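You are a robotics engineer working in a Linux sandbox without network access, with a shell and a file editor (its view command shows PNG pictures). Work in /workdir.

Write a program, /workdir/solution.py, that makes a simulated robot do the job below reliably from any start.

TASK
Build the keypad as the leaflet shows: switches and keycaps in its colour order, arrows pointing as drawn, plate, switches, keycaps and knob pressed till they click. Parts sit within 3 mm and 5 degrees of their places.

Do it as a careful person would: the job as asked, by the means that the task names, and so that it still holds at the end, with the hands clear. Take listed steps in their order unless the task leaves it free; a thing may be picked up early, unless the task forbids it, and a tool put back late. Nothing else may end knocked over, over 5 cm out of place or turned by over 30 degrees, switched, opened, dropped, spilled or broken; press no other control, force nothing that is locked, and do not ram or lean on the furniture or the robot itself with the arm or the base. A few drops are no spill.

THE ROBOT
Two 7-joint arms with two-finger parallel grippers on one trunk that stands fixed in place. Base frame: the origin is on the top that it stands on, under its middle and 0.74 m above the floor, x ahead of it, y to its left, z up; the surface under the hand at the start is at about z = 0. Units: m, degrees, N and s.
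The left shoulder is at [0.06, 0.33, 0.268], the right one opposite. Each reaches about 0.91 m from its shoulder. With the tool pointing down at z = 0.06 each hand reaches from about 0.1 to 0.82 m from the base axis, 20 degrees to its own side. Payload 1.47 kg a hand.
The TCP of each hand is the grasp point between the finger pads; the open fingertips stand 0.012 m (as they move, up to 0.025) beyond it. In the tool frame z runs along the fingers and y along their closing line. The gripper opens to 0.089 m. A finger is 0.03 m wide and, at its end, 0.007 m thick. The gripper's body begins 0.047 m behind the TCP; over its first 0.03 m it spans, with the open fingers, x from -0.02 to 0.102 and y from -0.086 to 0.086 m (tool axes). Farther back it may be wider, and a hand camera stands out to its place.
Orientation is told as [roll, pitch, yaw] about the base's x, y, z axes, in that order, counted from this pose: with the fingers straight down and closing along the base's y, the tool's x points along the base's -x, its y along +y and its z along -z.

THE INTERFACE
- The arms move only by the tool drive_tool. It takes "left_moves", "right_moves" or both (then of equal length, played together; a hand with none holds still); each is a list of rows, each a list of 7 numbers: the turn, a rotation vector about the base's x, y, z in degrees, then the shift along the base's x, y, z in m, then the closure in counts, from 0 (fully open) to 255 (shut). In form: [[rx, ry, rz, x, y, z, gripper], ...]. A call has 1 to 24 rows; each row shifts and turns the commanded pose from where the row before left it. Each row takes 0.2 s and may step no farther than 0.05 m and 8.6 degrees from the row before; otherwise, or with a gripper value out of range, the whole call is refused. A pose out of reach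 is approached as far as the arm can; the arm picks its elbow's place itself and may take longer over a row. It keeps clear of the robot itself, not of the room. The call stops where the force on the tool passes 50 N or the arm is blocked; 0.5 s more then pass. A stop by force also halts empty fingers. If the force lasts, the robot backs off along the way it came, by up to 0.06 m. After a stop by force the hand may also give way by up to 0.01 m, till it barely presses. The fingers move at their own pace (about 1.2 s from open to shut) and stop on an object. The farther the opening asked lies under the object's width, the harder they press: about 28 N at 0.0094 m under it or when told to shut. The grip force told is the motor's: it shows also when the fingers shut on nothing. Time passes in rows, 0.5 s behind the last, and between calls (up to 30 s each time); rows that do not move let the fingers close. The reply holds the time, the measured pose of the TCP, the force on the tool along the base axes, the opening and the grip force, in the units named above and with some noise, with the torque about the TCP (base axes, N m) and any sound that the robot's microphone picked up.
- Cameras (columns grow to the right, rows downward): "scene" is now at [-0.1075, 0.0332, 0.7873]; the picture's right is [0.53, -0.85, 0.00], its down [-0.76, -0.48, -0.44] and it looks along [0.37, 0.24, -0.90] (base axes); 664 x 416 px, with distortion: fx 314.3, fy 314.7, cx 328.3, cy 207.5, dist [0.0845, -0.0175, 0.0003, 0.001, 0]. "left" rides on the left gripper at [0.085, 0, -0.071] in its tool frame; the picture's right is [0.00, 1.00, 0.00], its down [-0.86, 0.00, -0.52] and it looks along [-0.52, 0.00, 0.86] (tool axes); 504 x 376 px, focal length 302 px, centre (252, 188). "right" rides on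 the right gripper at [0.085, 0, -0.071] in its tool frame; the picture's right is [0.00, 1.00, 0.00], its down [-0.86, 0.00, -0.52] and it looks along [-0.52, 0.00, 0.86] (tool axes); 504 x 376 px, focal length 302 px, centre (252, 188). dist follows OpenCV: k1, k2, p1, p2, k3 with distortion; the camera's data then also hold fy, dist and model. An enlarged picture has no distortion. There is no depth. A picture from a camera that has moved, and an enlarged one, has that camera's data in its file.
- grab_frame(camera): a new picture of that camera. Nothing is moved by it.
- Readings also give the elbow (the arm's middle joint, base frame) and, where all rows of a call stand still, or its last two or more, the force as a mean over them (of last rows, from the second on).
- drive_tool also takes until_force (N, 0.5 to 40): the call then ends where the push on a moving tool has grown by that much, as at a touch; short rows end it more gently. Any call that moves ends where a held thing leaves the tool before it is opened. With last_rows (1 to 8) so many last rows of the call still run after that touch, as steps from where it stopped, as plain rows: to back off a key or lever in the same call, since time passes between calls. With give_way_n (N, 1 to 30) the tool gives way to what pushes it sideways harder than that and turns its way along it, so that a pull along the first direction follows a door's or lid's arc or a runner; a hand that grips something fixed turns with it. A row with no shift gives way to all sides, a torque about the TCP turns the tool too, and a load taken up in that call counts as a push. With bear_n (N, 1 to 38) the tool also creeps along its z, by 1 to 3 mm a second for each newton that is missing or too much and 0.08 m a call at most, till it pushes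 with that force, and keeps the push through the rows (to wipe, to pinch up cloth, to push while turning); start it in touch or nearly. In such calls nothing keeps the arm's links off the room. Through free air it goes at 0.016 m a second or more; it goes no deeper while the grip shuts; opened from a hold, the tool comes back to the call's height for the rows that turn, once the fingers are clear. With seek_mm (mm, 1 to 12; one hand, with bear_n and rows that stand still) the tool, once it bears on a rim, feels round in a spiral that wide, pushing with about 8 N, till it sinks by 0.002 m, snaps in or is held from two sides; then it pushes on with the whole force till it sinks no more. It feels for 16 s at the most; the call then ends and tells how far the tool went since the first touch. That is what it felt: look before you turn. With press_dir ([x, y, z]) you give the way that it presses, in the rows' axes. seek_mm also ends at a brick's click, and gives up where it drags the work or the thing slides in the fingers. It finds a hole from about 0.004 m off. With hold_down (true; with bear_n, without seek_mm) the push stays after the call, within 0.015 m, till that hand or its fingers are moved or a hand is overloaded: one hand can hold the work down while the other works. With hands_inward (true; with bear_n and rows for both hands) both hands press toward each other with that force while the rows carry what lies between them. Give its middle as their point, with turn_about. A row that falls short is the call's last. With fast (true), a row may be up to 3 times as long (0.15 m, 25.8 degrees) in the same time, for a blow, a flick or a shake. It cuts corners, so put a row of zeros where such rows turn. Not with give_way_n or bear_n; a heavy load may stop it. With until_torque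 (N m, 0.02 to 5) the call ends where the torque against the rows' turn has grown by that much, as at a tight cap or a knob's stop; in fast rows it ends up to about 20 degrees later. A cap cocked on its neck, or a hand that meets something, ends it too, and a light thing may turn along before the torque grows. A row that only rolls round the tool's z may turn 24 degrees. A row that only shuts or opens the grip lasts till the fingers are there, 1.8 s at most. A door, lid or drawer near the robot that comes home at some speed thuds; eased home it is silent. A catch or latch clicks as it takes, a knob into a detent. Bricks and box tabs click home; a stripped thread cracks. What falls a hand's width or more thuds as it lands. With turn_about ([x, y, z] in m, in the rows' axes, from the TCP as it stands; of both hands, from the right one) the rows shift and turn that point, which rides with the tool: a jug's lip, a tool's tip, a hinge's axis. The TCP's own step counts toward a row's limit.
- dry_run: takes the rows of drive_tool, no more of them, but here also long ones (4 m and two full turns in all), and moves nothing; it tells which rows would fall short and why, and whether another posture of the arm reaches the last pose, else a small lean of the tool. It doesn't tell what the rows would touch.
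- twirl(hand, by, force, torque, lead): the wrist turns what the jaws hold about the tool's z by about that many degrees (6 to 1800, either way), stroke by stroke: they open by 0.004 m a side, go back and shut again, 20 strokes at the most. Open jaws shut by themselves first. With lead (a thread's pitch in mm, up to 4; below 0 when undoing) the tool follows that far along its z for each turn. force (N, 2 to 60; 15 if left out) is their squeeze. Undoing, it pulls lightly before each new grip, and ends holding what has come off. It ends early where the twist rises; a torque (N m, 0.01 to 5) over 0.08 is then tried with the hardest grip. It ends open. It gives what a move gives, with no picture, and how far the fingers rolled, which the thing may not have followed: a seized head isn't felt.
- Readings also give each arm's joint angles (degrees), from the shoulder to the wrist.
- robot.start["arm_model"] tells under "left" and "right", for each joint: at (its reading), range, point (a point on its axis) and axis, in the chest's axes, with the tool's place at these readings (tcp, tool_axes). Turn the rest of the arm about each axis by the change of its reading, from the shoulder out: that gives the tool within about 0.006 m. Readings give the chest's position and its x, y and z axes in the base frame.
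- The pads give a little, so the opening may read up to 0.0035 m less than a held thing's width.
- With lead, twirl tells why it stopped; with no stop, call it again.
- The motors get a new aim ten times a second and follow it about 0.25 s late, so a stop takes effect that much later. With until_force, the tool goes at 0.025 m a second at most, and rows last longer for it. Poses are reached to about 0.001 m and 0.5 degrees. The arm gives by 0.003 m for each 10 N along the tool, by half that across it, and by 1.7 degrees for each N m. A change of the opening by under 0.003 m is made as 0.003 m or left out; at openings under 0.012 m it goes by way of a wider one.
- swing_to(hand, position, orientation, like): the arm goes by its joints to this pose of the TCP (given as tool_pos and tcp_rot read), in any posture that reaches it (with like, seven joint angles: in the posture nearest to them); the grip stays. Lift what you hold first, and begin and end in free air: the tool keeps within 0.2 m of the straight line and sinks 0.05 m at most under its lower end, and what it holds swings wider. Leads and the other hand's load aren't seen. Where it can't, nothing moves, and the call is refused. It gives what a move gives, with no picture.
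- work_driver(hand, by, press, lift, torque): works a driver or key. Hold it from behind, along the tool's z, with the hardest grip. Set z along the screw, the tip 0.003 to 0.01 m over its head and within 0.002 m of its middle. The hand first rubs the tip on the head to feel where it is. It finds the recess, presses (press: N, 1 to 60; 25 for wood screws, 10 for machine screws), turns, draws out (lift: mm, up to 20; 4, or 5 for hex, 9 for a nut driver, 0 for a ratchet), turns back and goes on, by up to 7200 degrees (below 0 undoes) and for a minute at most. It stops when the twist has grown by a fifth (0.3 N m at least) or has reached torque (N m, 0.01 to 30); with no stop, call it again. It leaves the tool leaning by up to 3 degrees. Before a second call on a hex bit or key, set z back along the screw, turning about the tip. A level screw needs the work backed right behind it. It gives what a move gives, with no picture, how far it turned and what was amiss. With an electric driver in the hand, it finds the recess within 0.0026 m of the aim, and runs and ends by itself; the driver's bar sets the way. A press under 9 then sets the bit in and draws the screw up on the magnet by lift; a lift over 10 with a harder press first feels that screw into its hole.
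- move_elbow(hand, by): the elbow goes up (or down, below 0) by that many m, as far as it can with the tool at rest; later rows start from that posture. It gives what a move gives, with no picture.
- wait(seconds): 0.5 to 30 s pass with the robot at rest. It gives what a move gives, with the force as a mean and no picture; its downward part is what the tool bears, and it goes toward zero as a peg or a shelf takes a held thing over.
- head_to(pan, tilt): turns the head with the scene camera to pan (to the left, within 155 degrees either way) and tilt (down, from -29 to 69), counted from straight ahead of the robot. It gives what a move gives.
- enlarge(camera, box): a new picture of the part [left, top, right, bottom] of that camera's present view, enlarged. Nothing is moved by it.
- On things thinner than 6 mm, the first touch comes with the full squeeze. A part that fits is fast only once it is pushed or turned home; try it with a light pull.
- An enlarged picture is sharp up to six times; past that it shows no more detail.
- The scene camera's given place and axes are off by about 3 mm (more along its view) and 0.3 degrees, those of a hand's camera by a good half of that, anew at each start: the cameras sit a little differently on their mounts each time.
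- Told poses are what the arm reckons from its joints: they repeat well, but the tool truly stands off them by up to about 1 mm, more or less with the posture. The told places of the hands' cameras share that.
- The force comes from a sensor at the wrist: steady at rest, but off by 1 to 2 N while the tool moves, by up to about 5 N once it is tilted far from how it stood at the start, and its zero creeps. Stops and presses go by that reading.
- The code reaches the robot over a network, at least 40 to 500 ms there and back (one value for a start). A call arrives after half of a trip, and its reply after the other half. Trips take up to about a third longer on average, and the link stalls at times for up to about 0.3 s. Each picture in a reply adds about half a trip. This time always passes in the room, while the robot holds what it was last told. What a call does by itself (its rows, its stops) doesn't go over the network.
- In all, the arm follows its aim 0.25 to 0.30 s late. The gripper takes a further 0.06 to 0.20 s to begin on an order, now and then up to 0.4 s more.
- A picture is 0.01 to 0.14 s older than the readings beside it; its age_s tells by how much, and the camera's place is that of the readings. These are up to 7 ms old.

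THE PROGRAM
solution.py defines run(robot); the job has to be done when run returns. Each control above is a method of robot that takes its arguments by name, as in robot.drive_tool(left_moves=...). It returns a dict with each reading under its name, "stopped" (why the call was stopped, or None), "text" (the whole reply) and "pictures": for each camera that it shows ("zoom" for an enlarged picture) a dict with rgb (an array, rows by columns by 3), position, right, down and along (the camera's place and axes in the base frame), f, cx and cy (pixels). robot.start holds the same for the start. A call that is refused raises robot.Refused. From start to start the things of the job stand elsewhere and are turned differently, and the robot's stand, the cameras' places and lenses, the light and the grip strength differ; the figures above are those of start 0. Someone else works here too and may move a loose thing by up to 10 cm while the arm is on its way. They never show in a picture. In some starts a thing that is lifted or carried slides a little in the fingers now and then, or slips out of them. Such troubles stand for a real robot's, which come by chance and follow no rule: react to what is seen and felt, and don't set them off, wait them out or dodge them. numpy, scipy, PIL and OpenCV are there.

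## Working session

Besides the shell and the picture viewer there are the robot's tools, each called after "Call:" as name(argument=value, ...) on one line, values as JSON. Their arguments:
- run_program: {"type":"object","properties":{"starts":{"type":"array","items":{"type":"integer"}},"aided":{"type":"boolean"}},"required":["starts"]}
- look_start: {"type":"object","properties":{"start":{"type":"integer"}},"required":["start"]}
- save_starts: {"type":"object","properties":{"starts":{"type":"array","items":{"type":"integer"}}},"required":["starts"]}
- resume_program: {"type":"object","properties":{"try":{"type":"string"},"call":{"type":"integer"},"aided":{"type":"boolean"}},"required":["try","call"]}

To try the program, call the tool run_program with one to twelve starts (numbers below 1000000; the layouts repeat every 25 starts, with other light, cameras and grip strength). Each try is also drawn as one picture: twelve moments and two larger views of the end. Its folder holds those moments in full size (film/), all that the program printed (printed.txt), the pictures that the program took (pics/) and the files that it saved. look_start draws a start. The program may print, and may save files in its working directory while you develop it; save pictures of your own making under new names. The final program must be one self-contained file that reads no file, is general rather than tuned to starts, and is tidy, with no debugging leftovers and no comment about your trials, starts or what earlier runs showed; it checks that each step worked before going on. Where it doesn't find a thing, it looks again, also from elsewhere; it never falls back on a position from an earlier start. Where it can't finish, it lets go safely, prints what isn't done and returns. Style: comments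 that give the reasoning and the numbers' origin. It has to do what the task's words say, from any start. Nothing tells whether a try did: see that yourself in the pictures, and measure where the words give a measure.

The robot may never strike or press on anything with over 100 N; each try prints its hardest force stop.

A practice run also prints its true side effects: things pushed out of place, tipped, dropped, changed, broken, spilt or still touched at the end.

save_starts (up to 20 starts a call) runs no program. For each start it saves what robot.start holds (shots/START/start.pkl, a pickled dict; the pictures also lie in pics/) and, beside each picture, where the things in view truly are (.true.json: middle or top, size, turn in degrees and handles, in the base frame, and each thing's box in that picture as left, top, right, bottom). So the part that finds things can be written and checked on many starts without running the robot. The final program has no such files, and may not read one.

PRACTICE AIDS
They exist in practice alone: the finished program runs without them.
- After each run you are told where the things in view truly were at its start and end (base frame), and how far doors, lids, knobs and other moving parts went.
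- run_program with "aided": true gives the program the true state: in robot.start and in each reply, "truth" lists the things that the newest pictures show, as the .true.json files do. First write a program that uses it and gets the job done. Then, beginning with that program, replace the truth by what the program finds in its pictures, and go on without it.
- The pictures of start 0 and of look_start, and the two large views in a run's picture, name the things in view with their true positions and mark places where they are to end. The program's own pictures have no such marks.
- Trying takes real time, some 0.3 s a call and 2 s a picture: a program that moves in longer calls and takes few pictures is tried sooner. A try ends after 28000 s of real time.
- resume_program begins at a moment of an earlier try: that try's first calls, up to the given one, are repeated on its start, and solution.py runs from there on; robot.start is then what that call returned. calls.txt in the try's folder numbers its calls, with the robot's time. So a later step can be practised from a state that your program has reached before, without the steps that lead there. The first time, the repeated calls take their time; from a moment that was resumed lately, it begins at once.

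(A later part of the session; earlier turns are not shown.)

```bash
cd /workdir && sed -n 1,520p solution.py
```

```text
"""Build the four-key keypad of the leaflet: board, plate, four switches, four keycaps, knob.

The left hand does the work with its own camera. It looks over the table from above, tells each part by its colour
and by fitting its known shape to enlarged pictures, and measures part and seat again in one view before putting it
in. A part counts as built in when it has clicked and is seen in its place. Whatever lies awkwardly, has been moved
or has fallen is found again and set down in a free place from where it can be taken properly.
"""

import math
import re
from collections import namedtuple
from itertools import chain, islice, product, tee, zip_longest

import cv2
import numpy as np
from scipy import ndimage
from scipy.spatial.transform import Rotation

MM = 0.001


# ---------------------------------------------------------------------------
# Rigid poses (4 x 4 matrices) and pictures
# ---------------------------------------------------------------------------

def pose(position=(0, 0, 0), rotation=None):
    T = np.eye(4)
    T[:3, 3] = position
    if rotation is not None:
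        T[:3, :3] = rotation
    return T


def turn(vector):
    """Rotation matrix of a rotation vector in degrees."""
    return cv2.Rodrigues(np.radians(np.asarray(vector, float)))[0]


def flat(x, y, z, yaw):
    return pose((x, y, z), turn((0, 0, yaw)))


def inverse(T):
    return pose(-T[:3, :3].T @ T[:3, 3], T[:3, :3].T)


def apply(T, points):
    return np.asarray(points, float) @ T[:3, :3].T + T[:3, 3]


def yaw_of(T):
    return math.degrees(math.atan2(T[1, 0] - T[0, 1], T[0, 0] + T[1, 1]))


def tilt_of(T):
    """Angle between the z axis of T and the vertical, up or down."""
    return math.degrees(math.acos(min(1.0, abs(T[2, 2]))))


def rotation_between(A, B):
    """Rotation vector (degrees, outer frame) that takes the axes of A to those of B."""
    return Rotation.from_matrix(B[:3, :3] @ A[:3, :3].T).as_rotvec(degrees=True)


def is_near(A, B, millimetres, degrees, any_yaw=False):
    angles = rotation_between(A, B)[:2 if any_yaw else 3]
    return np.linalg.norm(A[:3, 3] - B[:3, 3]) < millimetres * MM and np.linalg.norm(angles) < degrees


def wrap(angle, period=360.0):
    return (angle + period / 2) % period - period / 2


def camera_pose(picture):
    axes = np.array([picture["right"], picture["down"], picture["along"]], float).T
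    u, _, vt = np.linalg.svd(axes)
    return pose(picture["position"], u @ vt)


class View:
    """A picture without distortion and the pose of its camera."""

    def __init__(self, picture, camera=None):
        self.rgb = np.ascontiguousarray(picture["rgb"])
        self.T = camera_pose(picture) if camera is None else camera
        self.eye = self.T[:3, 3]
        self.f = float(picture["f"])
        # The principal point is told from the picture's corner, array indices count from a pixel's middle.
        self.centre = np.array([picture["cx"], picture["cy"]], float) - 0.5
        self.size = np.array(self.rgb.shape[1::-1])
        self.blockers = []
        self._smooth = {}

    def project(self, points):
        d = (np.asarray(points, float) - self.eye) @ self.T[:3, :3]
        return d[..., :2] / np.maximum(d[..., 2:], 1e-4) * self.f + self.centre

    def rays(self, pixels):
        xy = (np.asarray(pixels, float) - self.centre) / self.f
        return np.concatenate([xy, np.ones_like(xy[..., :1])], -1) @ self.T[:3, :3].T

    def on_plane(self, pixels, z):
        d = self.rays(pixels)
        return self.eye + d * (z - self.eye[2]) / np.minimum(d[..., 2:], -1e-4)

    def scale(self, point):
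        """Pixels per metre at a point."""
        return self.f / max(1e-3, (np.asarray(point) - self.eye) @ self.T[:3, 2])

    def inside(self, pixels, margin=0):
        return np.all((pixels >= margin) & (pixels <= self.size - 1 - margin), -1)

    def reduced(self, factor):
        """The same view with a whole number of pixels merged into one."""
        width, height = self.size // factor
        rgb = cv2.resize(self.rgb[:height * factor, :width * factor], (width, height), interpolation=cv2.INTER_AREA)
        cx, cy = (self.centre + 0.5) / factor
        view = View(dict(rgb=rgb, f=self.f / factor, cx=cx, cy=cy), self.T)
        view.blockers = self.blockers
        return view

    def colours(self, points):
        """The colours at which points (rows x columns x 3) appear, and which of them are in plain sight."""
        pixels = self.project(points).astype(np.float32)
        clear = np.ones(self.rgb.shape[:2], np.uint8)
        for solid, _ in self.blockers:
            cv2.fillConvexPoly(clear, cv2.convexHull(self.project(solid.corners).astype(np.int32)), 0)
        clear = cv2.erode(clear, np.ones((5, 5), np.uint8))
        rgb = cv2.remap(self.smooth(0.7), pixels, None, cv2.INTER_LINEAR)
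        return rgb, cv2.remap(clear, pixels, None, cv2.INTER_NEAREST) > 0

    def smooth(self, sigma):
        if sigma not in self._smooth:
            self._smooth[sigma] = cv2.GaussianBlur(self.rgb.astype(np.float32), (0, 0), sigma)
        return self._smooth[sigma]


# ---------------------------------------------------------------------------
# Shapes: convex solids that hide things, and edges that are looked for
# ---------------------------------------------------------------------------

def rect(width, depth, z, x=0.0, y=0.0):
    """Corners (anticlockwise, m) of a level rectangle given in mm."""
    return np.array([[x + i * width / 2, y + j * depth / 2, z] for i, j in ((1, -1), (1, 1), (-1, 1), (-1, -1))]) * MM


def ring(diameter, z, x=0.0, y=0.0, sides=24):
    a = np.arange(sides) * 2 * np.pi / sides
    return np.stack([x + diameter / 2 * np.cos(a), y + diameter / 2 * np.sin(a), np.full(sides, z)], 1) * MM


class Solid:
    """The convex body between two like polygons."""

    def __init__(self, low, high):
        self.low, self.high = low, high
        self.corners = np.vstack([low, high])
        sides = np.cross(np.roll(low, -1, 0) - low, high - low)
        top = np.cross(high[1] - high[0], high[2] - high[1])
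        normals = np.vstack([sides, top, -top])
        self.normals = normals / np.linalg.norm(normals, axis=1, keepdims=True)
        self.offsets = np.sum(self.normals * np.vstack([low, high[0], low[0]]), 1)

    def moved(self, T):
        return Solid(apply(T, self.low), apply(T, self.high))

    def hides(self, eye, points, margin=0.0):
        """Which points lie behind the solid, grown by margin, as seen from eye."""
        room = self.offsets + margin - self.normals @ eye
        speed = (points - eye) @ self.normals.T
        t = room / np.where(np.abs(speed) < 1e-12, 1e-12, speed)
        enter = np.where(speed < 0, t, -np.inf).max(1)
        leave = np.where(speed >= 0, t, np.inf).min(1)
        return (enter < leave) & (enter < 1) & (leave > 0)


class Shape:
    """A part as solids and edges. An edge with a side is expected brighter (+1) or darker (-1) on its left."""

    def __init__(self):
        self.solids, self.rounds, self.edges = [], [], []

    def line(self, a, b, weight=1.0, side=0):
        self.edges.append(np.r_[a, b, weight, side])
        return self

    def loop(self, corners, weight=1.0, side=0):
        for a, b in zip(corners, np.roll(corners, -1, 0)):
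            self.line(a, b, weight, side)
        return self

    def body(self, low, high, foot=1.0, top=1.0, upright=1.0):
        """Add a solid; the three weights tell how far its lower, upper and upright edges are trusted."""
        solid = Solid(low, high)
        self.solids.append(solid)
        if foot:
            self.loop(low, foot)
        if top:
            self.loop(high, top)
        if upright and len(low) > 8:
            self.rounds.append((solid, upright))
        elif upright:
            for a, b in zip(low, high):
                self.line(a, b, upright)
        return self

    def add(self, other, T, weight=1.0):
        """Mount another shape at pose T; with weight 0 it only hides things."""
        self.solids += [s.moved(T) for s in other.solids]
        if weight:
            self.rounds += [(s.moved(T), w * weight) for s, w in other.rounds]
            self.edges += [np.r_[apply(T, e[:3]), apply(T, e[3:6]), e[6] * weight, e[7]] for e in other.edges]
        return self

    def corners(self):
        return np.vstack([s.corners for s in self.solids])

    def samples(self, eye, spacing):
        """Points on the edges that can be seen from eye, with their directions, weights and sides."""
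        edges = list(self.edges)
        for solid, weight in self.rounds:
            front = solid.normals[:-2] @ eye > solid.offsets[:-2]
            edges += [np.r_[solid.low[i], solid.high[i], weight, 0] for i in np.flatnonzero(front != np.roll(front, 1))]
        edges = np.array(edges)
        along = edges[:, 3:6] - edges[:, :3]
        length = np.linalg.norm(along, axis=1)
        count = np.maximum(1, np.round(length / spacing)).astype(int)
        index = np.repeat(np.arange(len(edges)), count)
        share = (np.arange(len(index)) - np.repeat(np.cumsum(count) - count, count) + 0.5) / count[index]
        points = edges[index, :3] + along[index] * share[:, None]
        seen = np.ones(len(points), bool)
        for solid in self.solids:
            seen &= ~solid.hides(eye, points, -0.02 * MM)
        index = index[seen]
        weight = edges[index, 6] * np.minimum(1, length[index] / count[index] / spacing)
        return points[seen], along[index] / length[index, None], weight, edges[index, 7]


# ---------------------------------------------------------------------------
# The parts of the kit. Sizes are in mm as measured in close views; each part's
# origin is the middle of its underside, and x runs along the row to the knob.
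# ---------------------------------------------------------------------------

KEY_X = (-45.0, -26.0, -7.0, 12.0)
KNOB_X = 40.0
PIN_X = 60.5
CASE_TOP = 15.0


def case_shape():
    shape = Shape().body(rect(132.2, 50, 1.2), rect(132.2, 50, 10.4), foot=0.5, top=0.3, upright=0.3)
    shape.body(rect(129.6, 49.7, 10.4), rect(129.6, 49.7, CASE_TOP), foot=0, upright=0.3)
    shape.loop(rect(113.4, 33.5, CASE_TOP), 1, -1)
    for x in (-PIN_X, PIN_X):
        shape.body(ring(3.9, CASE_TOP, x), ring(3.9, 18.6, x), top=0)
        shape.body(ring(3.9, 18.6, x), ring(1.9, 20.3, x), foot=0)
    return shape


def board_shape():
    shape = Shape().body(rect(110, 30, 0), rect(110, 30, 1.6), foot=0.5, upright=0)
    for x in KEY_X:
        shape.body(rect(10.8, 5.7, 1.6, x), rect(10.8, 5.7, 3.5, x), upright=0)
    shape.body(rect(12, 12, 1.6, KNOB_X), rect(12, 12, 3.5, KNOB_X), foot=0, upright=0)
    shape.body(ring(9, 3.5, KNOB_X), ring(9, 10, KNOB_X))
    shape.body(ring(6, 10, KNOB_X), ring(6, 19, KNOB_X))
    return shape.body(ring(6, 19, KNOB_X), ring(2.7, 20.5, KNOB_X), foot=0)


def plate_shape():
    shape = Shape().body(rect(130, 50.1, 0), rect(130, 50.1, 5), foot=0.5)
    for x in KEY_X:
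        shape.loop(rect(14.07, 14.07, 5, x), 1, -1)
    for x, diameter in ((KNOB_X, 10.2), (-PIN_X, 4.3), (PIN_X, 4.3)):
        shape.loop(ring(diameter, 5, x), 1, -1)
    return shape


def switch_shape():
    shape = Shape().body(rect(12.2, 12.2, 0), rect(13.8, 13.8, 1.2), foot=0.5, top=0, upright=0)
    shape.body(rect(13.8, 13.8, 1.2), rect(13.8, 13.8, 5), top=0)
    shape.body(rect(15.5, 15.5, 5), rect(15.5, 15.5, 6), top=0)
    shape.body(rect(14.5, 14.5, 6), rect(13.8, 13.8, 11.55), foot=0)
    shape.body(rect(4.04, 4.04, 11.55), rect(4.04, 4.04, 14.1), top=0.3)
    return shape.body(rect(4.04, 4.04, 14.1), rect(2.65, 2.65, 15.1), foot=0)


def cap_shape(arrow):
    """A keycap with a white arrow at that angle from its x axis, or with a white square if arrow is None."""
    shape = Shape().body(rect(17.95, 17.95, 0), rect(18.15, 18.15, 3.4), top=0.5)
    shape.body(rect(18.15, 18.15, 3.4), rect(14.8, 14.8, 11), foot=0)
    shape.loop(rect(6.4, 6.4, 0), 1, 1)  # the socket, seen from below
    if arrow is None:
        return shape.loop(rect(6.4, 6.4, 11.25), 1.5, 1)
    triangle = np.array([[3.74, 0, 11.25], [-3.68, 4.32, 11.25], [-3.68, -4.32, 11.25]]) * MM
    return shape.loop(triangle @ turn((0, 0, arrow)).T, 1.5, 1)


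def knob_shape():
    """A twelve-sided skirt, with flats across x and y, under a round top."""
    shape = Shape().body(*(ring(20, z, sides=12) @ turn((0, 0, 15)).T for z in (0, 10)), top=0)
    shape.loop(ring(7, 0), 2)  # the bore, seen from below
    shape.body(ring(19.3, 10), ring(19.3, 14.7), foot=0, top=0)
    return shape.body(ring(19.3, 14.7), ring(18.8, 15.1), foot=0.3, upright=0)


class Part:
    """A piece of the kit. It looks the same after a turn by symmetry degrees; T is its pose once it has been seen."""

    def __init__(self, name, kind, colour, shape, symmetry, x=0.0):
        self.name, self.kind, self.colour, self.shape, self.symmetry, self.x = name, kind, colour, shape, symmetry, x
        self.size = np.ptp(shape.corners(), axis=0)
        self.middle = np.array([0, 0, self.size[2] / 2])
        self.small = self.size[0] < 0.03
        self.T = None
        self.lost = None  # where it was when it was last missed
        self.hemmed_in = False  # the fingers have found no room at it

    def place(self, T=None):
        """The level pose of its middle when it lies at T, or as it was last seen."""
        T = self.T if T is None else T
        return flat(*apply(T, self.middle), yaw_of(T))

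    def lies_at(self, place, distance):
        return np.linalg.norm((self.place() - place)[:2, 3]) < distance

    def lose(self, T=None):
        self.T, self.lost = None, (self.T if T is None else T)[:2, 3]


def kit():
    """The parts in the order of the leaflet's steps, with its colours and arrows from the label's end to the knob's."""
    parts = [Part("case", "case", None, case_shape(), 180), Part("board", "board", None, board_shape(), 360),
             Part("plate", "plate", None, plate_shape(), 360)]
    for x, colour in zip(KEY_X, ("red", "blue", "brown", "yellow")):
        parts.append(Part(colour + " switch", "switch", colour, switch_shape(), 90, x))
    for x, colour, arrow in zip(KEY_X, ("green", "orange", "purple", "teal"), (0, None, -90, 90)):
        parts.append(Part(colour + " keycap", "cap", colour, cap_shape(arrow), 90 if arrow is None else 360, x))
    return parts + [Part("knob", "knob", "gold", knob_shape(), 30, KNOB_X)]


# ---------------------------------------------------------------------------
# Fitting a shape to the edges in a picture
# ---------------------------------------------------------------------------

def find_edges(view, shape, T, reach, spacing):
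    """For points on the shape's visible edges: the nearest clear colour step across them, within reach pixels."""
    scale = view.scale(T[:3, 3])
    points, along, weight, side = shape.samples(apply(inverse(T), view.eye), spacing / scale)
    points, along = apply(T, points), along @ T[:3, :3].T
    pixels = view.project(points)
    keep = view.inside(pixels, 3)
    for solid, margin in view.blockers:
        keep &= ~solid.hides(view.eye, points, margin)
    points, along, weight, side, pixels = points[keep], along[keep], weight[keep], side[keep], pixels[keep]
    if len(points) < 8:
        return None
    tangent = view.project(points + along * 1e-4) - pixels
    tangent /= np.linalg.norm(tangent, axis=1, keepdims=True) + 1e-12
    normal = np.stack([tangent[:, 1], -tangent[:, 0]], 1)
    # Profiles across the edge, averaged along it against the grain.
    across = np.arange(-reach - 2, reach + 3, dtype=np.float32)
    image = view.smooth(1.0 if reach <= 6 else 1.6)
    profile = 0
    for shift in (-0.3 * spacing, 0, 0.3 * spacing):
        grid = ((pixels + shift * tangent)[:, None] + across[None, :, None] * normal[:, None]).astype(np.float32)
        profile = profile + cv2.remap(image, grid, None, cv2.INTER_LINEAR, borderMode=cv2.BORDER_REPLICATE) / 3
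    slope = (profile[:, 2:] - profile[:, :-2]) / 2
    # Relative to the square root of the brightness, so that edges within dark parts count as well.
    strength = np.linalg.norm(slope, axis=2)
    strength[side[:, None] * slope.sum(2) < 0] = 0
    contrast = strength / np.sqrt(profile[:, 1:-1].mean(2) + 10)
    middle = strength[:, 1:-1]
    peak = (middle >= strength[:, :-2]) & (middle > strength[:, 2:])
    merit = peak * np.tanh(contrast[:, 1:-1] / 0.45) * np.exp(-0.5 * (across[2:-2] / (0.8 * reach)) ** 2)
    best = merit.argmax(1)
    row = np.arange(len(best))
    a, b, c = (strength[row, best + k] for k in range(3))
    offset = best - reach + 0.5 * (a - c) / np.minimum(a - 2 * b + c, -1e-6) * peak[row, best]
    trust = peak[row, best] * np.clip(contrast[row, best + 1] / 0.25 - 0.3, 0, 1)
    return points, pixels, normal, offset, weight, trust


def fit(view, shape, T, firm, reaches=(12, 8, 5, 3, 3), prior=None):
    """Move pose T till the shape's edges lie on the picture's.

    firm holds six tolerances (mm along its x, y, z, degrees about them) that tie the result to the prior
    (T itself if left out). Returns the pose and the share of the edges that were found in their places.
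    """
    prior = T if prior is None else prior
    axes = np.kron(np.eye(2), prior[:3, :3])
    spring = axes @ np.diag(np.r_[np.multiply(firm[:3], MM), np.radians(firm[3:])] ** -2) @ axes.T
    for reach in reaches:
        found = find_edges(view, shape, T, reach, 7)
        if found is None:
            return T, 0.0
        points, pixels, normal, offset, weight, trust = found
        d = (points - view.eye) @ view.T[:3, :3]
        gradient = np.c_[normal, -np.sum(normal * d[:, :2], 1) / d[:, 2]] * (view.f / d[:, 2:]) @ view.T[:3, :3].T
        J = np.c_[gradient, np.cross(points - T[:3, 3], gradient)]
        drift = np.r_[prior[:3, 3] - T[:3, 3], np.radians(rotation_between(T, prior))]
        step = np.zeros(6)
        for width in (reach, 0.6 * reach, 0.4 * reach, 0.3 * reach):
            # Neighbouring points share their errors, so each counts as if it were 1.5 pixels uncertain.
            w = weight * trust / (1 + ((offset - J @ step) / width) ** 2) ** 2 / 1.5 ** 2
            step = np.linalg.solve(J.T @ (J * w[:, None]) + spring, J.T @ (w * offset) + spring @ drift)
        T = pose(T[:3, 3] + step[:3], turn(np.degrees(step[3:])) @ T[:3, :3])
    hit = trust * np.exp(-0.5 * ((offset - J @ step) / 1.2) ** 2)
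    return T, float(np.sum(weight * hit) / np.sum(weight))


# ---------------------------------------------------------------------------
# One arm with its gripper and camera
# ---------------------------------------------------------------------------

DOWN = np.diag([-1.0, 1.0, -1.0])  # the tool's axes at roll = pitch = yaw = 0
FULL_OPENING = 0.0888
PICTURE = np.array([504, 376])
WRIST = pose((0, 0, -0.247))  # where the last joints meet, in the tool frame


def tool_pose(x, y, z, yaw, lean=0.0):
    """A tool that points down; a positive lean tips it about the closing line so that the camera's side rises."""
    return pose((x, y, z), turn((0, 0, yaw)) @ turn((0, lean, 0)) @ DOWN)


def raised(T, height):
    return pose((0, 0, height)) @ T


def tip_reach(opening):
    """How far the fingertips stand beyond the TCP: they swing on links 55 mm long, from 12 mm open to 24 mm shut."""
    return math.sqrt(0.055 ** 2 - (0.0355 - (FULL_OPENING - opening) / 2) ** 2) - 0.030


def finger_marks():
    """Edges of the fully open fingers in the tool frame (mm), with the side on which the brighter table lies."""
    shape = Shape()
    for hand in (1, -1):
        for a, b, side in (((-10, 44.4, 11), (10, 44.4, 11), 1), ((15, 52.14, -4), (15, 52.14, 7), -1),
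                           ((14.95, 46.6, 11.2), (14.95, 50.6, 11.2), 1), ((-14.28, 44.4, -8), (-14.28, 44.4, 5), 1)):
            shape.line(np.multiply(a, (MM, hand * MM, MM)), np.multiply(b, (MM, hand * MM, MM)), 1, side * hand)
    return shape


def row_between(A, B):
    return np.r_[rotation_between(A, B), B[:3, 3] - A[:3, 3]]


def stepped(T, row):
    return pose(T[:3, 3] + row[3:], turn(row[:3]) @ T[:3, :3])


class Hand:
    """T is the measured pose of the tool, aim the commanded one, which rows are counted from."""

    def __init__(self, robot, name):
        self.robot, self.name = robot, name
        self.base = np.array(robot.start["arm_model"][name]["point"][0][:2])
        self.counts = 0
        self.snaps = 0
        self.read(robot.start)
        self.aim = self.T
        picture = robot.start["pictures"][name]
        self.focal = float(picture["f"])
        self.mount = self.told_mount = inverse(self.T) @ camera_pose(picture)
        self.mount_quality = 0.65  # a fit has to show more than one finger's edges to replace the told mount

    def read(self, reply):
        angles = reply[self.name + "_tcp_rot"]
        self.T = pose(reply[self.name + "_tool_pos"], Rotation.from_euler("xyz", angles, True).as_matrix() @ DOWN)
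        self.opening = reply[self.name + "_opening"]
        self.joints = reply[self.name + "_joint angles"]
        self.force = np.array(reply[self.name + "_wrist_force"])
        self.snaps += len(re.findall("snap|click", reply.get("heard") or ""))

    def drive(self, rows, loaded=False, **options):
        """Play rows and tell whether all were reached; loaded says that the arm is meant to be bent by a push."""
        for first in range(0, len(rows), 24):
            chunk = rows[first:first + 24]
            moves = [[*map(float, row), self.counts] for row in chunk]
            reply = self.robot.drive_tool(**{self.name + "_moves": moves}, **options)
            self.read(reply)
            if reply["stopped"] or any("out of reach" in key for key in reply):
                self.aim = self.T
                return False
            for row in chunk:
                self.aim = stepped(self.aim, row)
            if not loaded:
                # Each stop scatters by 0.3 mm about the aim, so the aim is known best as a running mean.
                error = row_between(self.aim, self.T)
                astray = np.linalg.norm(error[3:]) > 2 * MM or np.linalg.norm(error[:3]) > 1.5
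                self.aim = self.T if astray else stepped(self.aim, 0.3 * error)
        return True

    def move(self, *poses, step=0.012, **options):
        """Go through poses on straight lines, in rows of at most step metres and 8 degrees; True if it got there."""
        for _ in range(3):
            rows = []
            for A, B in zip((self.aim, *poses), poses):
                row = row_between(A, B)
                count = max(1, math.ceil(np.linalg.norm(row[:3]) / 8), math.ceil(np.linalg.norm(row[3:]) / step))
                rows += [row / count] * count
            if not self.drive(rows, **options):
                return False
            if is_near(self.aim, poses[-1], 1.5, 1.5):
                return True
            # Next to a joint's end the arm can stay behind without saying so.
            poses = poses[-1:]
        return False

    def lower(self, T, force):
        """Go slowly to T; True if something was touched on the way."""
        return not self.move(T, step=2.5 * MM, until_force=force)

    def wiggle(self, degrees):
        """Bear lightly on what is held and turn it to and fro, so that its chamfer draws it in."""
        self.drive([np.r_[0, 0, sign * degrees, 0, 0, 0] for sign in (1, -1, -1, 1) * 2], bear_n=9)
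        self.aim = self.T
```

Call:
run_program(starts=[112,113,114,115,116,117,118,119,120,121,122,123])

```text
start 112: the program ran to its end; ended at 731 s after 547 calls; force stops 0; side effects: none; picture: runs/068_start112/film.png
truly, at the start (base frame, m): keypad case middle [0.228, 0.16, 0.01], turned -168.0 degrees; keypad board middle [0.187, 0.05, 0.015], turned 54.0 degrees; switch plate middle [0.304, -0.008, 0.017], turned -94.0 degrees; red key switch middle [0.097, 0.224, 0.008], turned -173.0 degrees; blue key switch middle [0.477, 0.125, 0.008], turned -168.0 degrees; yellow key switch middle [0.311, 0.45, 0.008], turned 155.0 degrees; green keycap middle [0.41, 0.455, 0.006], turned -162.0 degrees; orange keycap middle [0.335, 0.199, 0.006], turned 83.0 degrees; purple keycap middle [0.102, 0.179, 0.006], turned 49.0 degrees; teal keycap middle [0.311, 0.329, 0.012], turned -25.0 degrees; volume knob middle [0.396, 0.177, 0.008], turned -28.0 degrees; plate holder middle [0.304, -0.008, 0.007], turned -94.0 degrees; leaflet middle [0.603, 0.138, 0.133], turned -91.0 degrees; switch holder middle [0.341, 0.339, 0.003], turned -90.0 degrees; scrap tray middle [0.36, -0.19, 0.013], turned -90.0 degrees; new lens middle [0.25, -0.23, 0.012], turned -90.0 degrees
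truly, at the end (base frame, m): keypad case middle [0.256, 0.177, 0.01], turned -128.0 degrees; keypad board middle [0.256, 0.176, 0.022], turned -128.0 degrees; switch plate middle [0.256, 0.177, 0.019], turned -128.0 degrees; red key switch middle [0.284, 0.212, 0.024], turned 142.0 degrees; blue key switch middle [0.272, 0.197, 0.024], turned -38.0 degrees; yellow key switch middle [0.248, 0.167, 0.024], turned 52.0 degrees; green keycap middle [0.284, 0.212, 0.033], turned -128.0 degrees; orange keycap middle [0.272, 0.197, 0.033], turned -38.0 degrees; purple keycap middle [0.26, 0.182, 0.033], turned -129.0 degrees; teal keycap middle [0.248, 0.167, 0.033], turned -128.0 degrees; volume knob middle [0.232, 0.145, 0.03], turned -43.0 degrees; clear dome middle [0.395, -0.503, 0.026], turned -90.0 degrees; camera parts holder middle [0.33, -0.545, 0.003], turned -90.0 degrees; switch holder middle [0.341, 0.339, 0.003], turned -90.0 degrees; leaflet middle [0.599, -0.4, 0.133], turned -90.0 degrees; new lens middle [0.25, -0.23, 0.012], turned -90.0 degrees

start 113: the program ran to its end; ended at 719 s after 514 calls; force stops 0; side effects: none; picture: runs/068_start113/film.png
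truly, at the start (base frame, m): keypad case middle [0.305, 0.16, 0.01], turned 26.0 degrees; keypad board middle [0.139, 0.008, 0.014], turned -28.0 degrees; switch plate middle [0.276, -0.006, 0.017], turned -84.0 degrees; red key switch middle [0.415, 0.161, 0.008], turned -85.0 degrees; brown key switch middle [0.182, 0.153, 0.008], turned -165.0 degrees; yellow key switch middle [0.446, 0.028, 0.008], turned 99.0 degrees; orange keycap middle [0.503, 0.422, 0.006], turned 120.0 degrees; purple keycap middle [0.154, 0.244, 0.006], turned 88.0 degrees; teal keycap middle [0.286, 0.33, 0.012], turned -149.0 degrees; volume knob middle [0.174, -0.083, 0.014], turned 13.0 degrees; leaflet middle [0.605, 0.159, 0.133], turned -91.0 degrees; phone case pack middle [0.798, -0.034, 0.248], turned -90.0 degrees; switch holder middle [0.32, 0.337, 0.003], turned -90.0 degrees; plate holder middle [0.276, -0.006, 0.007], turned -84.0 degrees; earphone pack middle [0.787, -0.187, 0.248], turned -90.0 degrees; scrap tray middle [0.36, -0.19, 0.013], turned -90.0 degrees
truly, at the end (base frame, m): keypad case middle [0.306, 0.16, 0.01], turned 26.0 degrees; keypad board middle [0.306, 0.16, 0.022], turned 26.0 degrees; switch plate middle [0.306, 0.16, 0.019], turned 26.0 degrees; red key switch middle [0.265, 0.14, 0.024], turned 116.0 degrees; brown key switch middle [0.299, 0.156, 0.024], turned -154.0 degrees; yellow key switch middle [0.316, 0.165, 0.024], turned 26.0 degrees; green keycap middle [0.265, 0.14, 0.033], turned 26.0 degrees; orange keycap middle [0.282, 0.148, 0.033], turned 26.0 degrees; purple keycap middle [0.299, 0.156, 0.033], turned 26.0 degrees; teal keycap middle [0.316, 0.165, 0.033], turned 26.0 degrees; volume knob middle [0.342, 0.177, 0.03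], turned -131.0 degrees; clear dome middle [0.395, -0.503, 0.026], turned -90.0 degrees; camera parts holder middle [0.33, -0.545, 0.003], turned -90.0 degrees; switch holder middle [0.32, 0.337, 0.003], turned -90.0 degrees; leaflet middle [0.599, -0.4, 0.133], turned -90.0 degrees; new lens middle [0.25, -0.23, 0.012], turned -90.0 degrees

start 114: the program ran to its end; ended at 900 s after 539 calls; force stops 0; side effects: none; picture: runs/068_start114/film.png
truly, at the start (base frame, m): keypad case middle [0.231, 0.071, 0.01], turned 81.0 degrees; keypad board middle [0.347, -0.155, 0.016], turned -180.0 degrees; switch plate middle [0.235, -0.117, 0.017], turned -86.0 degrees; brown key switch middle [0.154, 0.098, 0.008], turned -180.0 degrees; yellow key switch middle [0.163, 0.188, 0.008], turned 111.0 degrees; green keycap middle [0.33, -0.001, 0.006], turned 37.0 degrees; orange keycap middle [0.382, 0.299, 0.009], turned -91.0 degrees; purple keycap middle [0.266, 0.382, 0.006], turned 105.0 degrees; teal keycap middle [0.348, 0.082, 0.006], turned -71.0 degrees; volume knob middle [0.333, 0.162, 0.014], turned 139.0 degrees; leaflet middle [0.549, 0.07, 0.133], turned -90.0 degrees; switch holder middle [0.325, 0.227, 0.003], turned -91.0 degrees; plate holder middle [0.235, -0.117, 0.007], turned -86.0 degrees; phone case pack middle [0.748, -0.134, 0.248], turned -90.0 degrees
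truly, at the end (base frame, m): keypad case middle [0.232, 0.071, 0.01], turned 81.0 degrees; switch plate middle [0.232, 0.071, 0.019], turned 81.0 degrees; brown key switch middle [0.231, 0.065, 0.024], turned -9.0 degrees; yellow key switch middle [0.234, 0.083, 0.024], turned -99.0 degrees; green keycap middle [0.224, 0.027, 0.033], turned 79.0 degrees; orange keycap middle [0.228, 0.046, 0.033], turned 80.0 degrees; purple keycap middle [0.231, 0.065, 0.033], turned 81.0 degrees; teal keycap middle [0.234, 0.083, 0.033], turned 81.0 degrees; volume knob middle [0.238, 0.111, 0.03], turned -43.0 degrees; clear dome middle [0.345, -0.603, 0.026], turned -90.0 degrees; leaflet middle [0.548, -0.5, 0.133], turned -90.0 degrees; camera parts holder middle [0.28, -0.645, 0.003], turned -90.0 degrees; new lens middle [0.2, -0.33, 0.012], turned -90.0 degrees; switch holder middle [0.325, 0.227, 0.003], turned -91.0 degrees; scrap tray middle [0.31, -0.29, 0.013], turned -90.0 degrees

start 115: the program ran to its end; ended at 662 s after 441 calls; force stops 0; side effects: none; picture: runs/068_start115/film.png
truly, at the start (base frame, m): keypad case middle [0.276, 0.116, 0.01], turned -105.0 degrees; keypad board middle [0.127, 0.147, 0.01], turned -99.0 degrees; switch plate middle [0.309, -0.064, 0.017], turned -89.0 degrees; red key switch middle [0.218, 0.276, 0.014], turned -161.0 degrees; blue key switch middle [0.289, 0.245, 0.014], turned 5.0 degrees; brown key switch middle [0.169, 0.0, 0.008], turned -22.0 degrees; yellow key switch middle [0.329, 0.409, 0.008], turned -153.0 degrees; green keycap middle [0.179, 0.162, 0.006], turned 122.0 degrees; orange keycap middle [0.298, 0.318, 0.012], turned 105.0 degrees; purple keycap middle [0.43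, 0.377, 0.006], turned 17.0 degrees; volume knob middle [0.376, 0.262, 0.014], turned 37.0 degrees; leaflet middle [0.538, 0.11, 0.133], turned -91.0 degrees; plate holder middle [0.309, -0.064, 0.007], turned -89.0 degrees; switch holder middle [0.27, 0.287, 0.003], turned -90.0 degrees; phone case pack middle [0.748, -0.084, 0.248], turned -90.0 degrees; scrap tray middle [0.31, -0.24, 0.013], turned -90.0 degrees
truly, at the end (base frame, m): keypad case middle [0.277, 0.116, 0.01], turned -105.0 degrees; keypad board middle [0.277, 0.117, 0.022], turned -105.0 degrees; switch plate middle [0.277, 0.116, 0.019], turned -105.0 degrees; red key switch middle [0.288, 0.16, 0.024], turned 76.0 degrees; blue key switch middle [0.284, 0.141, 0.024], turned -15.0 degrees; brown key switch middle [0.279, 0.123, 0.024], turned -15.0 degrees; green keycap middle [0.288, 0.16, 0.033], turned -105.0 degrees; orange keycap middle [0.284, 0.141, 0.033], turned 75.0 degrees; purple keycap middle [0.279, 0.123, 0.033], turned -105.0 degrees; teal keycap middle [0.274, 0.104, 0.033], turned -105.0 degrees; volume knob middle [0.266, 0.078, 0.03], turned 149.0 degrees; clear dome middle [0.345, -0.553, 0.026], turned -90.0 degrees; camera parts holder middle [0.28, -0.595, 0.003], turned -90.0 degrees; leaflet middle [0.549, -0.45, 0.133], turned -90.0 degrees; switch holder middle [0.27, 0.287, 0.003], turned -90.0 degrees; new lens middle [0.2, -0.28, 0.012], turned -90.0 degrees

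start 116: the program ran to its end; ended at 767 s after 473 calls; force stops 0; side effects: none; picture: runs/068_start116/film.png
truly, at the start (base frame, m): keypad case middle [0.239, 0.133, 0.01], turned 9.0 degrees; keypad board middle [0.197, -0.041, 0.015], turned -93.0 degrees; switch plate middle [0.312, -0.001, 0.017], turned -88.0 degrees; red key switch middle [0.427, 0.13, 0.008], turned 149.0 degrees; blue key switch middle [0.194, 0.237, 0.007], turned -33.0 degrees; brown key switch middle [0.197, 0.194, 0.008], turned -111.0 degrees; yellow key switch middle [0.431, 0.185, 0.008], turned -82.0 degrees; green keycap middle [0.35, 0.205, 0.006], turned 88.0 degrees; orange keycap middle [0.405, 0.47, 0.006], turned 49.0 degrees; purple keycap middle [0.099, 0.199, 0.006], turned 47.0 degrees; volume knob middle [0.478, -0.039, 0.008], turned -97.0 degrees; leaflet middle [0.602, 0.212, 0.133], turned -89.0 degrees; plate holder middle [0.312, -0.001, 0.007], turned -88.0 degrees; scrap tray middle [0.36, -0.19, 0.013], turned -90.0 degrees; phone case pack middle [0.798, -0.034, 0.248], turned -90.0 degrees; switch holder middle [0.303, 0.315, 0.003], turned -93.0 degrees
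truly, at the end (base frame, m): keypad case middle [0.239, 0.132, 0.01], turned 9.0 degrees; keypad board middle [0.239, 0.133, 0.022], turned 9.0 degrees; switch plate middle [0.239, 0.132, 0.019], turned 9.0 degrees; red key switch middle [0.195, 0.125, 0.024], turned -81.0 degrees; blue key switch middle [0.214, 0.128, 0.024], turned 99.0 degrees; brown key switch middle [0.232, 0.131, 0.024], turned -81.0 degrees; yellow key switch middle [0.251, 0.134, 0.024], turned 99.0 degrees; green keycap middle [0.195, 0.125, 0.033], turned 9.0 degrees; orange keycap middle [0.214, 0.128, 0.033], turned 99.0 degrees; purple keycap middle [0.232, 0.131, 0.033], turned 9.0 degrees; teal keycap middle [0.251, 0.134, 0.033], turned 9.0 degrees; volume knob middle [0.279, 0.139, 0.03], turned 115.0 degrees; clear dome middle [0.395, -0.503, 0.026], turned -90.0 degrees; camera parts holder middle [0.33, -0.545, 0.003], turned -90.0 degrees; leaflet middle [0.599, -0.4, 0.133], turned -90.0 degrees; new lens middle [0.25, -0.23, 0.012], turned -90.0 degrees

start 117: the program ran to its end; ended at 670 s after 483 calls; force stops 0; side effects: none; picture: runs/068_start117/film.png
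truly, at the start (base frame, m): keypad case middle [0.403, 0.162, 0.01], turned 164.0 degrees; keypad board middle [0.228, 0.067, 0.018], turned -86.0 degrees; switch plate middle [0.32, -0.01, 0.017], turned -90.0 degrees; blue key switch middle [0.288, 0.245, 0.008], turned -46.0 degrees; brown key switch middle [0.238, 0.262, 0.008], turned -133.0 degrees; yellow key switch middle [0.352, 0.24, 0.008], turned 77.0 degrees; green keycap middle [0.174, 0.229, 0.006], turned 113.0 degrees; orange keycap middle [0.42, 0.429, 0.006], turned 20.0 degrees; purple keycap middle [0.213, 0.193, 0.006], turned 167.0 degrees; teal keycap middle [0.268, 0.162, 0.006], turned -87.0 degrees; volume knob middle [0.458, -0.023, 0.008], turned 97.0 degrees; plate holder middle [0.32, -0.01, 0.007], turned -90.0 degrees; leaflet middle [0.599, 0.17, 0.133], turned -90.0 degrees; switch holder middle [0.278, 0.382, 0.003], turned -88.0 degrees; scrap tray middle [0.36, -0.19, 0.013], turned -90.0 degrees; phone case pack middle [0.798, -0.034, 0.248], turned -90.0 degrees
truly, at the end (base frame, m): keypad case middle [0.396, 0.165, 0.01], turned 119.0 degrees; keypad board middle [0.396, 0.165, 0.022], turned 119.0 degrees; switch plate middle [0.396, 0.165, 0.019], turned 119.0 degrees; blue key switch middle [0.409, 0.142, 0.024], turned 119.0 degrees; brown key switch middle [0.4, 0.159, 0.024], turned 29.0 degrees; yellow key switch middle [0.39, 0.175, 0.024], turned 119.0 degrees; green keycap middle [0.418, 0.125, 0.033], turned 119.0 degrees; orange keycap middle [0.409, 0.142, 0.033], turned -61.0 degrees; purple keycap middle [0.4, 0.159, 0.033], turned 120.0 degrees; teal keycap middle [0.39, 0.175, 0.033], turned 119.0 degrees; volume knob middle [0.376, 0.199, 0.03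], turned -27.0 degrees; clear dome middle [0.395, -0.503, 0.026], turned -90.0 degrees; camera parts holder middle [0.33, -0.545, 0.003], turned -90.0 degrees; switch holder middle [0.278, 0.382, 0.003], turned -88.0 degrees; leaflet middle [0.599, -0.4, 0.133], turned -90.0 degrees; new lens middle [0.25, -0.23, 0.012], turned -90.0 degrees

start 118: the program ran to its end; ended at 871 s after 565 calls; force stops 0; side effects: none; picture: runs/068_start118/film.png
truly, at the start (base frame, m): keypad case middle [0.257, 0.078, 0.01], turned -93.0 degrees; keypad board middle [0.125, 0.059, 0.01], turned 92.0 degrees; switch plate middle [0.347, -0.117, 0.017], turned -93.0 degrees; red key switch middle [0.168, 0.182, 0.008], turned -121.0 degrees; blue key switch middle [0.141, -0.052, 0.008], turned 83.0 degrees; brown key switch middle [0.42, 0.052, 0.008], turned -39.0 degrees; yellow key switch middle [0.46, 0.336, 0.008], turned 6.0 degrees; green keycap middle [0.154, 0.068, 0.006], turned -3.0 degrees; orange keycap middle [0.315, -0.002, 0.006], turned 163.0 degrees; purple keycap middle [0.369, 0.103, 0.006], turned -119.0 degrees; teal keycap middle [0.445, 0.122, 0.006], turned -147.0 degrees; volume knob middle [0.174, -0.098, 0.008], turned -167.0 degrees; leaflet middle [0.599, 0.07, 0.133], turned -90.0 degrees; phone case pack middle [0.798, -0.134, 0.248], turned -90.0 degrees; switch holder middle [0.32, 0.237, 0.003], turned -90.0 degrees; plate holder middle [0.347, -0.117, 0.007], turned -93.0 degrees
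truly, at the end (base frame, m): keypad case middle [0.257, 0.079, 0.01], turned -93.0 degrees; keypad board middle [0.256, 0.079, 0.022], turned -93.0 degrees; switch plate middle [0.257, 0.079, 0.019], turned -93.0 degrees; brown key switch middle [0.257, 0.086, 0.024], turned -2.0 degrees; yellow key switch middle [0.256, 0.067, 0.024], turned 178.0 degrees; green keycap middle [0.259, 0.124, 0.033], turned -93.0 degrees; orange keycap middle [0.258, 0.105, 0.033], turned -2.0 degrees; purple keycap middle [0.257, 0.086, 0.033], turned -93.0 degrees; teal keycap middle [0.256, 0.067, 0.033], turned -95.0 degrees; volume knob middle [0.254, 0.039, 0.03], turned 29.0 degrees; plate holder middle [0.347, -0.117, 0.007], turned -93.0 degrees; switch holder middle [0.32, 0.237, 0.003], turned -90.0 degrees; clear dome middle [0.395, -0.603, 0.026], turned -90.0 degrees; leaflet middle [0.599, 0.07, 0.133], turned -90.0 degrees; camera parts holder middle [0.33, -0.645, 0.003], turned -90.0 degrees; new lens middle [0.25, -0.33, 0.012], turned -90.0 degrees

start 119: the program ran to its end; ended at 749 s after 470 calls; force stops 0; side effects: none; picture: runs/068_start119/film.png
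truly, at the start (base frame, m): keypad case middle [0.242, 0.169, 0.01], turned 18.0 degrees; keypad board middle [0.23, -0.088, 0.016], turned 176.0 degrees; switch plate middle [0.317, -0.021, 0.017], turned -83.0 degrees; red key switch middle [0.11, 0.212, 0.008], turned 91.0 degrees; blue key switch middle [0.464, 0.401, 0.008], turned -94.0 degrees; brown key switch middle [0.321, 0.318, 0.014], turned 92.0 degrees; yellow key switch middle [0.118, 0.112, 0.008], turned 77.0 degrees; green keycap middle [0.363, 0.146, 0.006], turned -45.0 degrees; orange keycap middle [0.4, 0.229, 0.006], turned -77.0 degrees; purple keycap middle [0.464, 0.27, 0.006], turned -80.0 degrees; volume knob middle [0.408, 0.17, 0.008], turned -54.0 degrees; leaflet middle [0.595, 0.139, 0.133], turned -90.0 degrees; plate holder middle [0.317, -0.021, 0.007], turned -83.0 degrees; switch holder middle [0.32, 0.337, 0.003], turned -90.0 degrees; scrap tray middle [0.36, -0.19, 0.013], turned -90.0 degrees; phone case pack middle [0.798, -0.034, 0.248], turned -90.0 degrees
truly, at the end (base frame, m): keypad case middle [0.234, 0.171, 0.01], turned 20.0 degrees; switch plate middle [0.234, 0.171, 0.019], turned 20.0 degrees; red key switch middle [0.192, 0.156, 0.024], turned -160.0 degrees; blue key switch middle [0.21, 0.162, 0.024], turned 20.0 degrees; brown key switch middle [0.228, 0.169, 0.024], turned -160.0 degrees; yellow key switch middle [0.245, 0.175, 0.024], turned 110.0 degrees; green keycap middle [0.192, 0.156, 0.033], turned 19.0 degrees; orange keycap middle [0.21, 0.162, 0.033], turned 19.0 degrees; purple keycap middle [0.228, 0.169, 0.033], turned 19.0 degrees; teal keycap middle [0.245, 0.175, 0.033], turned 20.0 degrees; volume knob middle [0.272, 0.184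, 0.03], turned 112.0 degrees; clear dome middle [0.395, -0.503, 0.026], turned -90.0 degrees; camera parts holder middle [0.33, -0.545, 0.003], turned -90.0 degrees; switch holder middle [0.32, 0.337, 0.003], turned -90.0 degrees; leaflet middle [0.599, -0.4, 0.133], turned -90.0 degrees; new lens middle [0.25, -0.23, 0.012], turned -90.0 degrees

start 120: the program ran to its end; ended at 843 s after 458 calls; force stops 0; side effects: none; picture: runs/068_start120/film.png
truly, at the start (base frame, m): keypad case middle [0.189, 0.167, 0.01], turned -141.0 degrees; keypad board middle [0.198, 0.004, 0.019], turned 13.0 degrees; switch plate middle [0.32, -0.01, 0.017], turned -90.0 degrees; red key switch middle [0.394, 0.153, 0.008], turned 25.0 degrees; blue key switch middle [0.323, 0.466, 0.008], turned 64.0 degrees; brown key switch middle [0.303, 0.424, 0.007], turned 26.0 degrees; yellow key switch middle [0.395, 0.335, 0.014], turned -156.0 degrees; green keycap middle [0.458, 0.356, 0.006], turned -177.0 degrees; purple keycap middle [0.357, 0.11, 0.006], turned 156.0 degrees; teal keycap middle [0.415, 0.242, 0.006], turned -11.0 degrees; volume knob middle [0.064, 0.07, 0.008], turned -95.0 degrees; leaflet middle [0.599, 0.17, 0.133], turned -90.0 degrees; phone case pack middle [0.798, -0.033, 0.248], turned -90.0 degrees; earphone pack middle [0.788, -0.187, 0.248], turned -90.0 degrees; plate holder middle [0.32, -0.01, 0.007], turned -90.0 degrees; switch holder middle [0.32, 0.337, 0.003], turned -90.0 degrees
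truly, at the end (base frame, m): keypad case middle [0.189, 0.167, 0.01], turned -141.0 degrees; keypad board middle [0.189, 0.167, 0.022], turned -141.0 degrees; switch plate middle [0.189, 0.167, 0.019], turned -141.0 degrees; brown key switch middle [0.195, 0.171, 0.024], turned 39.0 degrees; yellow key switch middle [0.18, 0.159, 0.024], turned 129.0 degrees; orange keycap middle [0.21, 0.183, 0.033], turned -141.0 degrees; purple keycap middle [0.195, 0.171, 0.033], turned -141.0 degrees; teal keycap middle [0.18, 0.159, 0.033], turned -141.0 degrees; volume knob middle [0.158, 0.142, 0.03], turned -80.0 degrees; plate holder middle [0.32, -0.01, 0.007], turned -90.0 degrees; switch holder middle [0.32, 0.338, 0.003], turned -90.0 degrees; clear dome middle [0.395, -0.503, 0.026], turned -90.0 degrees; camera parts holder middle [0.33, -0.545, 0.003], turned -90.0 degrees; leaflet middle [0.599, -0.4, 0.133], turned -90.0 degrees; new lens middle [0.25, -0.23, 0.012], turned -90.0 degrees; scrap tray middle [0.36, -0.19, 0.013], turned -90.0 degrees

start 121: the program ran to its end; ended at 777 s after 515 calls; force stops 0; side effects: none; picture: runs/068_start121/film.png
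truly, at the start (base frame, m): keypad case middle [0.31, 0.215, 0.01], turned -89.0 degrees; keypad board middle [0.139, 0.241, 0.01], turned -17.0 degrees; switch plate middle [0.289, 0.047, 0.017], turned -92.0 degrees; blue key switch middle [0.234, 0.251, 0.008], turned -31.0 degrees; brown key switch middle [0.374, 0.177, 0.008], turned 120.0 degrees; yellow key switch middle [0.409, 0.216, 0.008], turned 137.0 degrees; green keycap middle [0.14, 0.074, 0.006], turned -11.0 degrees; orange keycap middle [0.175, 0.308, 0.006], turned -159.0 degrees; purple keycap middle [0.303, 0.52, 0.006], turned -50.0 degrees; volume knob middle [0.371, 0.298, 0.008], turned -160.0 degrees; plate holder middle [0.289, 0.047, 0.007], turned -92.0 degrees; switch holder middle [0.311, 0.426, 0.003], turned -80.0 degrees; scrap tray middle [0.36, -0.14, 0.013], turned -90.0 degrees; leaflet middle [0.577, 0.278, 0.133], turned -94.0 degrees; new lens middle [0.25, -0.18, 0.012], turned -90.0 degrees; phone case pack middle [0.798, 0.016, 0.248], turned -90.0 degrees
truly, at the end (base frame, m): keypad case middle [0.311, 0.215, 0.01], turned -90.0 degrees; keypad board middle [0.311, 0.215, 0.022], turned -90.0 degrees; switch plate middle [0.311, 0.215, 0.019], turned -90.0 degrees; blue key switch middle [0.311, 0.241, 0.024], turned -90.0 degrees; brown key switch middle [0.311, 0.222, 0.024], turned -90.0 degrees; yellow key switch middle [0.311, 0.203, 0.024], turned 180.0 degrees; green keycap middle [0.311, 0.26, 0.033], turned -90.0 degrees; orange keycap middle [0.311, 0.241, 0.033], turned 90.0 degrees; purple keycap middle [0.311, 0.222, 0.033], turned -90.0 degrees; teal keycap middle [0.311, 0.203, 0.033], turned -89.0 degrees; volume knob middle [0.311, 0.175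, 0.03], turned -15.0 degrees; clear dome middle [0.395, -0.453, 0.026], turned -90.0 degrees; camera parts holder middle [0.33, -0.495, 0.003], turned -90.0 degrees; switch holder middle [0.311, 0.426, 0.003], turned -80.0 degrees; leaflet middle [0.577, 0.278, 0.133], turned -94.0 degrees; leaflet middle [0.599, -0.35, 0.133], turned -90.0 degrees

start 122: the program ran to its end; ended at 759 s after 587 calls; force stops 0; side effects: none; picture: runs/068_start122/film.png
truly, at the start (base frame, m): keypad case middle [0.346, 0.225, 0.01], turned -42.0 degrees; keypad board middle [0.201, 0.135, 0.016], turned -98.0 degrees; switch plate middle [0.315, 0.062, 0.017], turned -89.0 degrees; red key switch middle [0.45, 0.2, 0.008], turned 115.0 degrees; blue key switch middle [0.232, 0.279, 0.008], turned 61.0 degrees; brown key switch middle [0.336, 0.482, 0.008], turned 133.0 degrees; green keycap middle [0.431, 0.529, 0.006], turned -174.0 degrees; orange keycap middle [0.334, 0.406, 0.012], turned 132.0 degrees; volume knob middle [0.133, 0.056, 0.008], turned 78.0 degrees; plate holder middle [0.315, 0.062, 0.007], turned -89.0 degrees; scrap tray middle [0.36, -0.14, 0.013], turned -90.0 degrees; leaflet middle [0.58, 0.272, 0.133], turned -91.0 degrees; switch holder middle [0.32, 0.379, 0.003], turned -90.0 degrees; new lens middle [0.25, -0.18, 0.012], turned -90.0 degrees; earphone pack middle [0.788, -0.137, 0.248], turned -90.0 degrees
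truly, at the end (base frame, m): keypad case middle [0.346, 0.225, 0.01], turned -42.0 degrees; switch plate middle [0.346, 0.225, 0.019], turned -42.0 degrees; blue key switch middle [0.327, 0.242, 0.024], turned 48.0 degrees; brown key switch middle [0.341, 0.229, 0.024], turned 138.0 degrees; yellow key switch middle [0.355, 0.216, 0.024], turned 48.0 degrees; green keycap middle [0.313, 0.254, 0.033], turned -41.0 degrees; orange keycap middle [0.327, 0.242, 0.033], turned 139.0 degrees; purple keycap middle [0.341, 0.229, 0.033], turned -42.0 degrees; teal keycap middle [0.355, 0.216, 0.033], turned -42.0 degrees; volume knob middle [0.376, 0.198, 0.03], turned 125.0 degrees; clear dome middle [0.395, -0.453, 0.026], turned -90.0 degrees; camera parts holder middle [0.33, -0.495, 0.003], turned -90.0 degrees; switch holder middle [0.32, 0.379, 0.003], turned -90.0 degrees; leaflet middle [0.599, -0.35, 0.133], turned -90.0 degrees; leaflet middle [0.58, 0.272, 0.133], turned -91.0 degrees

start 123: the program ran to its end; ended at 802 s after 491 calls; force stops 0; side effects: none; picture: runs/068_start123/film.png
truly, at the start (base frame, m): keypad case middle [0.329, 0.244, 0.01], turned 30.0 degrees; keypad board middle [0.18, 0.335, 0.014], turned -174.0 degrees; switch plate middle [0.326, 0.022, 0.017], turned -94.0 degrees; red key switch middle [0.144, 0.112, 0.008], turned -80.0 degrees; blue key switch middle [0.142, 0.213, 0.008], turned 142.0 degrees; brown key switch middle [0.337, 0.52, 0.008], turned 26.0 degrees; yellow key switch middle [0.225, 0.147, 0.008], turned 87.0 degrees; green keycap middle [0.449, 0.281, 0.006], turned -52.0 degrees; orange keycap middle [0.484, 0.514, 0.006], turned 106.0 degrees; purple keycap middle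 [0.393, 0.431, 0.012], turned 87.0 degrees; volume knob middle [0.193, 0.242, 0.008], turned 134.0 degrees; leaflet middle [0.591, 0.23, 0.133], turned -93.0 degrees; plate holder middle [0.326, 0.022, 0.007], turned -94.0 degrees; scrap tray middle [0.36, -0.14, 0.013], turned -90.0 degrees; phone case pack middle [0.798, 0.016, 0.248], turned -90.0 degrees; switch holder middle [0.315, 0.384, 0.003], turned -90.0 degrees
truly, at the end (base frame, m): keypad case middle [0.325, 0.24, 0.01], turned 33.0 degrees; switch plate middle [0.325, 0.24, 0.019], turned 33.0 degrees; red key switch middle [0.287, 0.215, 0.024], turned -56.0 degrees; blue key switch middle [0.303, 0.226, 0.024], turned -147.0 degrees; yellow key switch middle [0.335, 0.246, 0.024], turned 33.0 degrees; green keycap middle [0.287, 0.215, 0.033], turned 33.0 degrees; orange keycap middle [0.303, 0.226, 0.033], turned -57.0 degrees; purple keycap middle [0.319, 0.236, 0.033], turned 33.0 degrees; teal keycap middle [0.335, 0.246, 0.033], turned 33.0 degrees; volume knob middle [0.359, 0.261, 0.03], turned -146.0 degrees; clear dome middle [0.395, -0.453, 0.026], turned -90.0 degrees; camera parts holder middle [0.33, -0.495, 0.003], turned -90.0 degrees; switch holder middle [0.315, 0.384, 0.003], turned -90.0 degrees; leaflet middle [0.599, -0.35, 0.133], turned -90.0 degrees
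```

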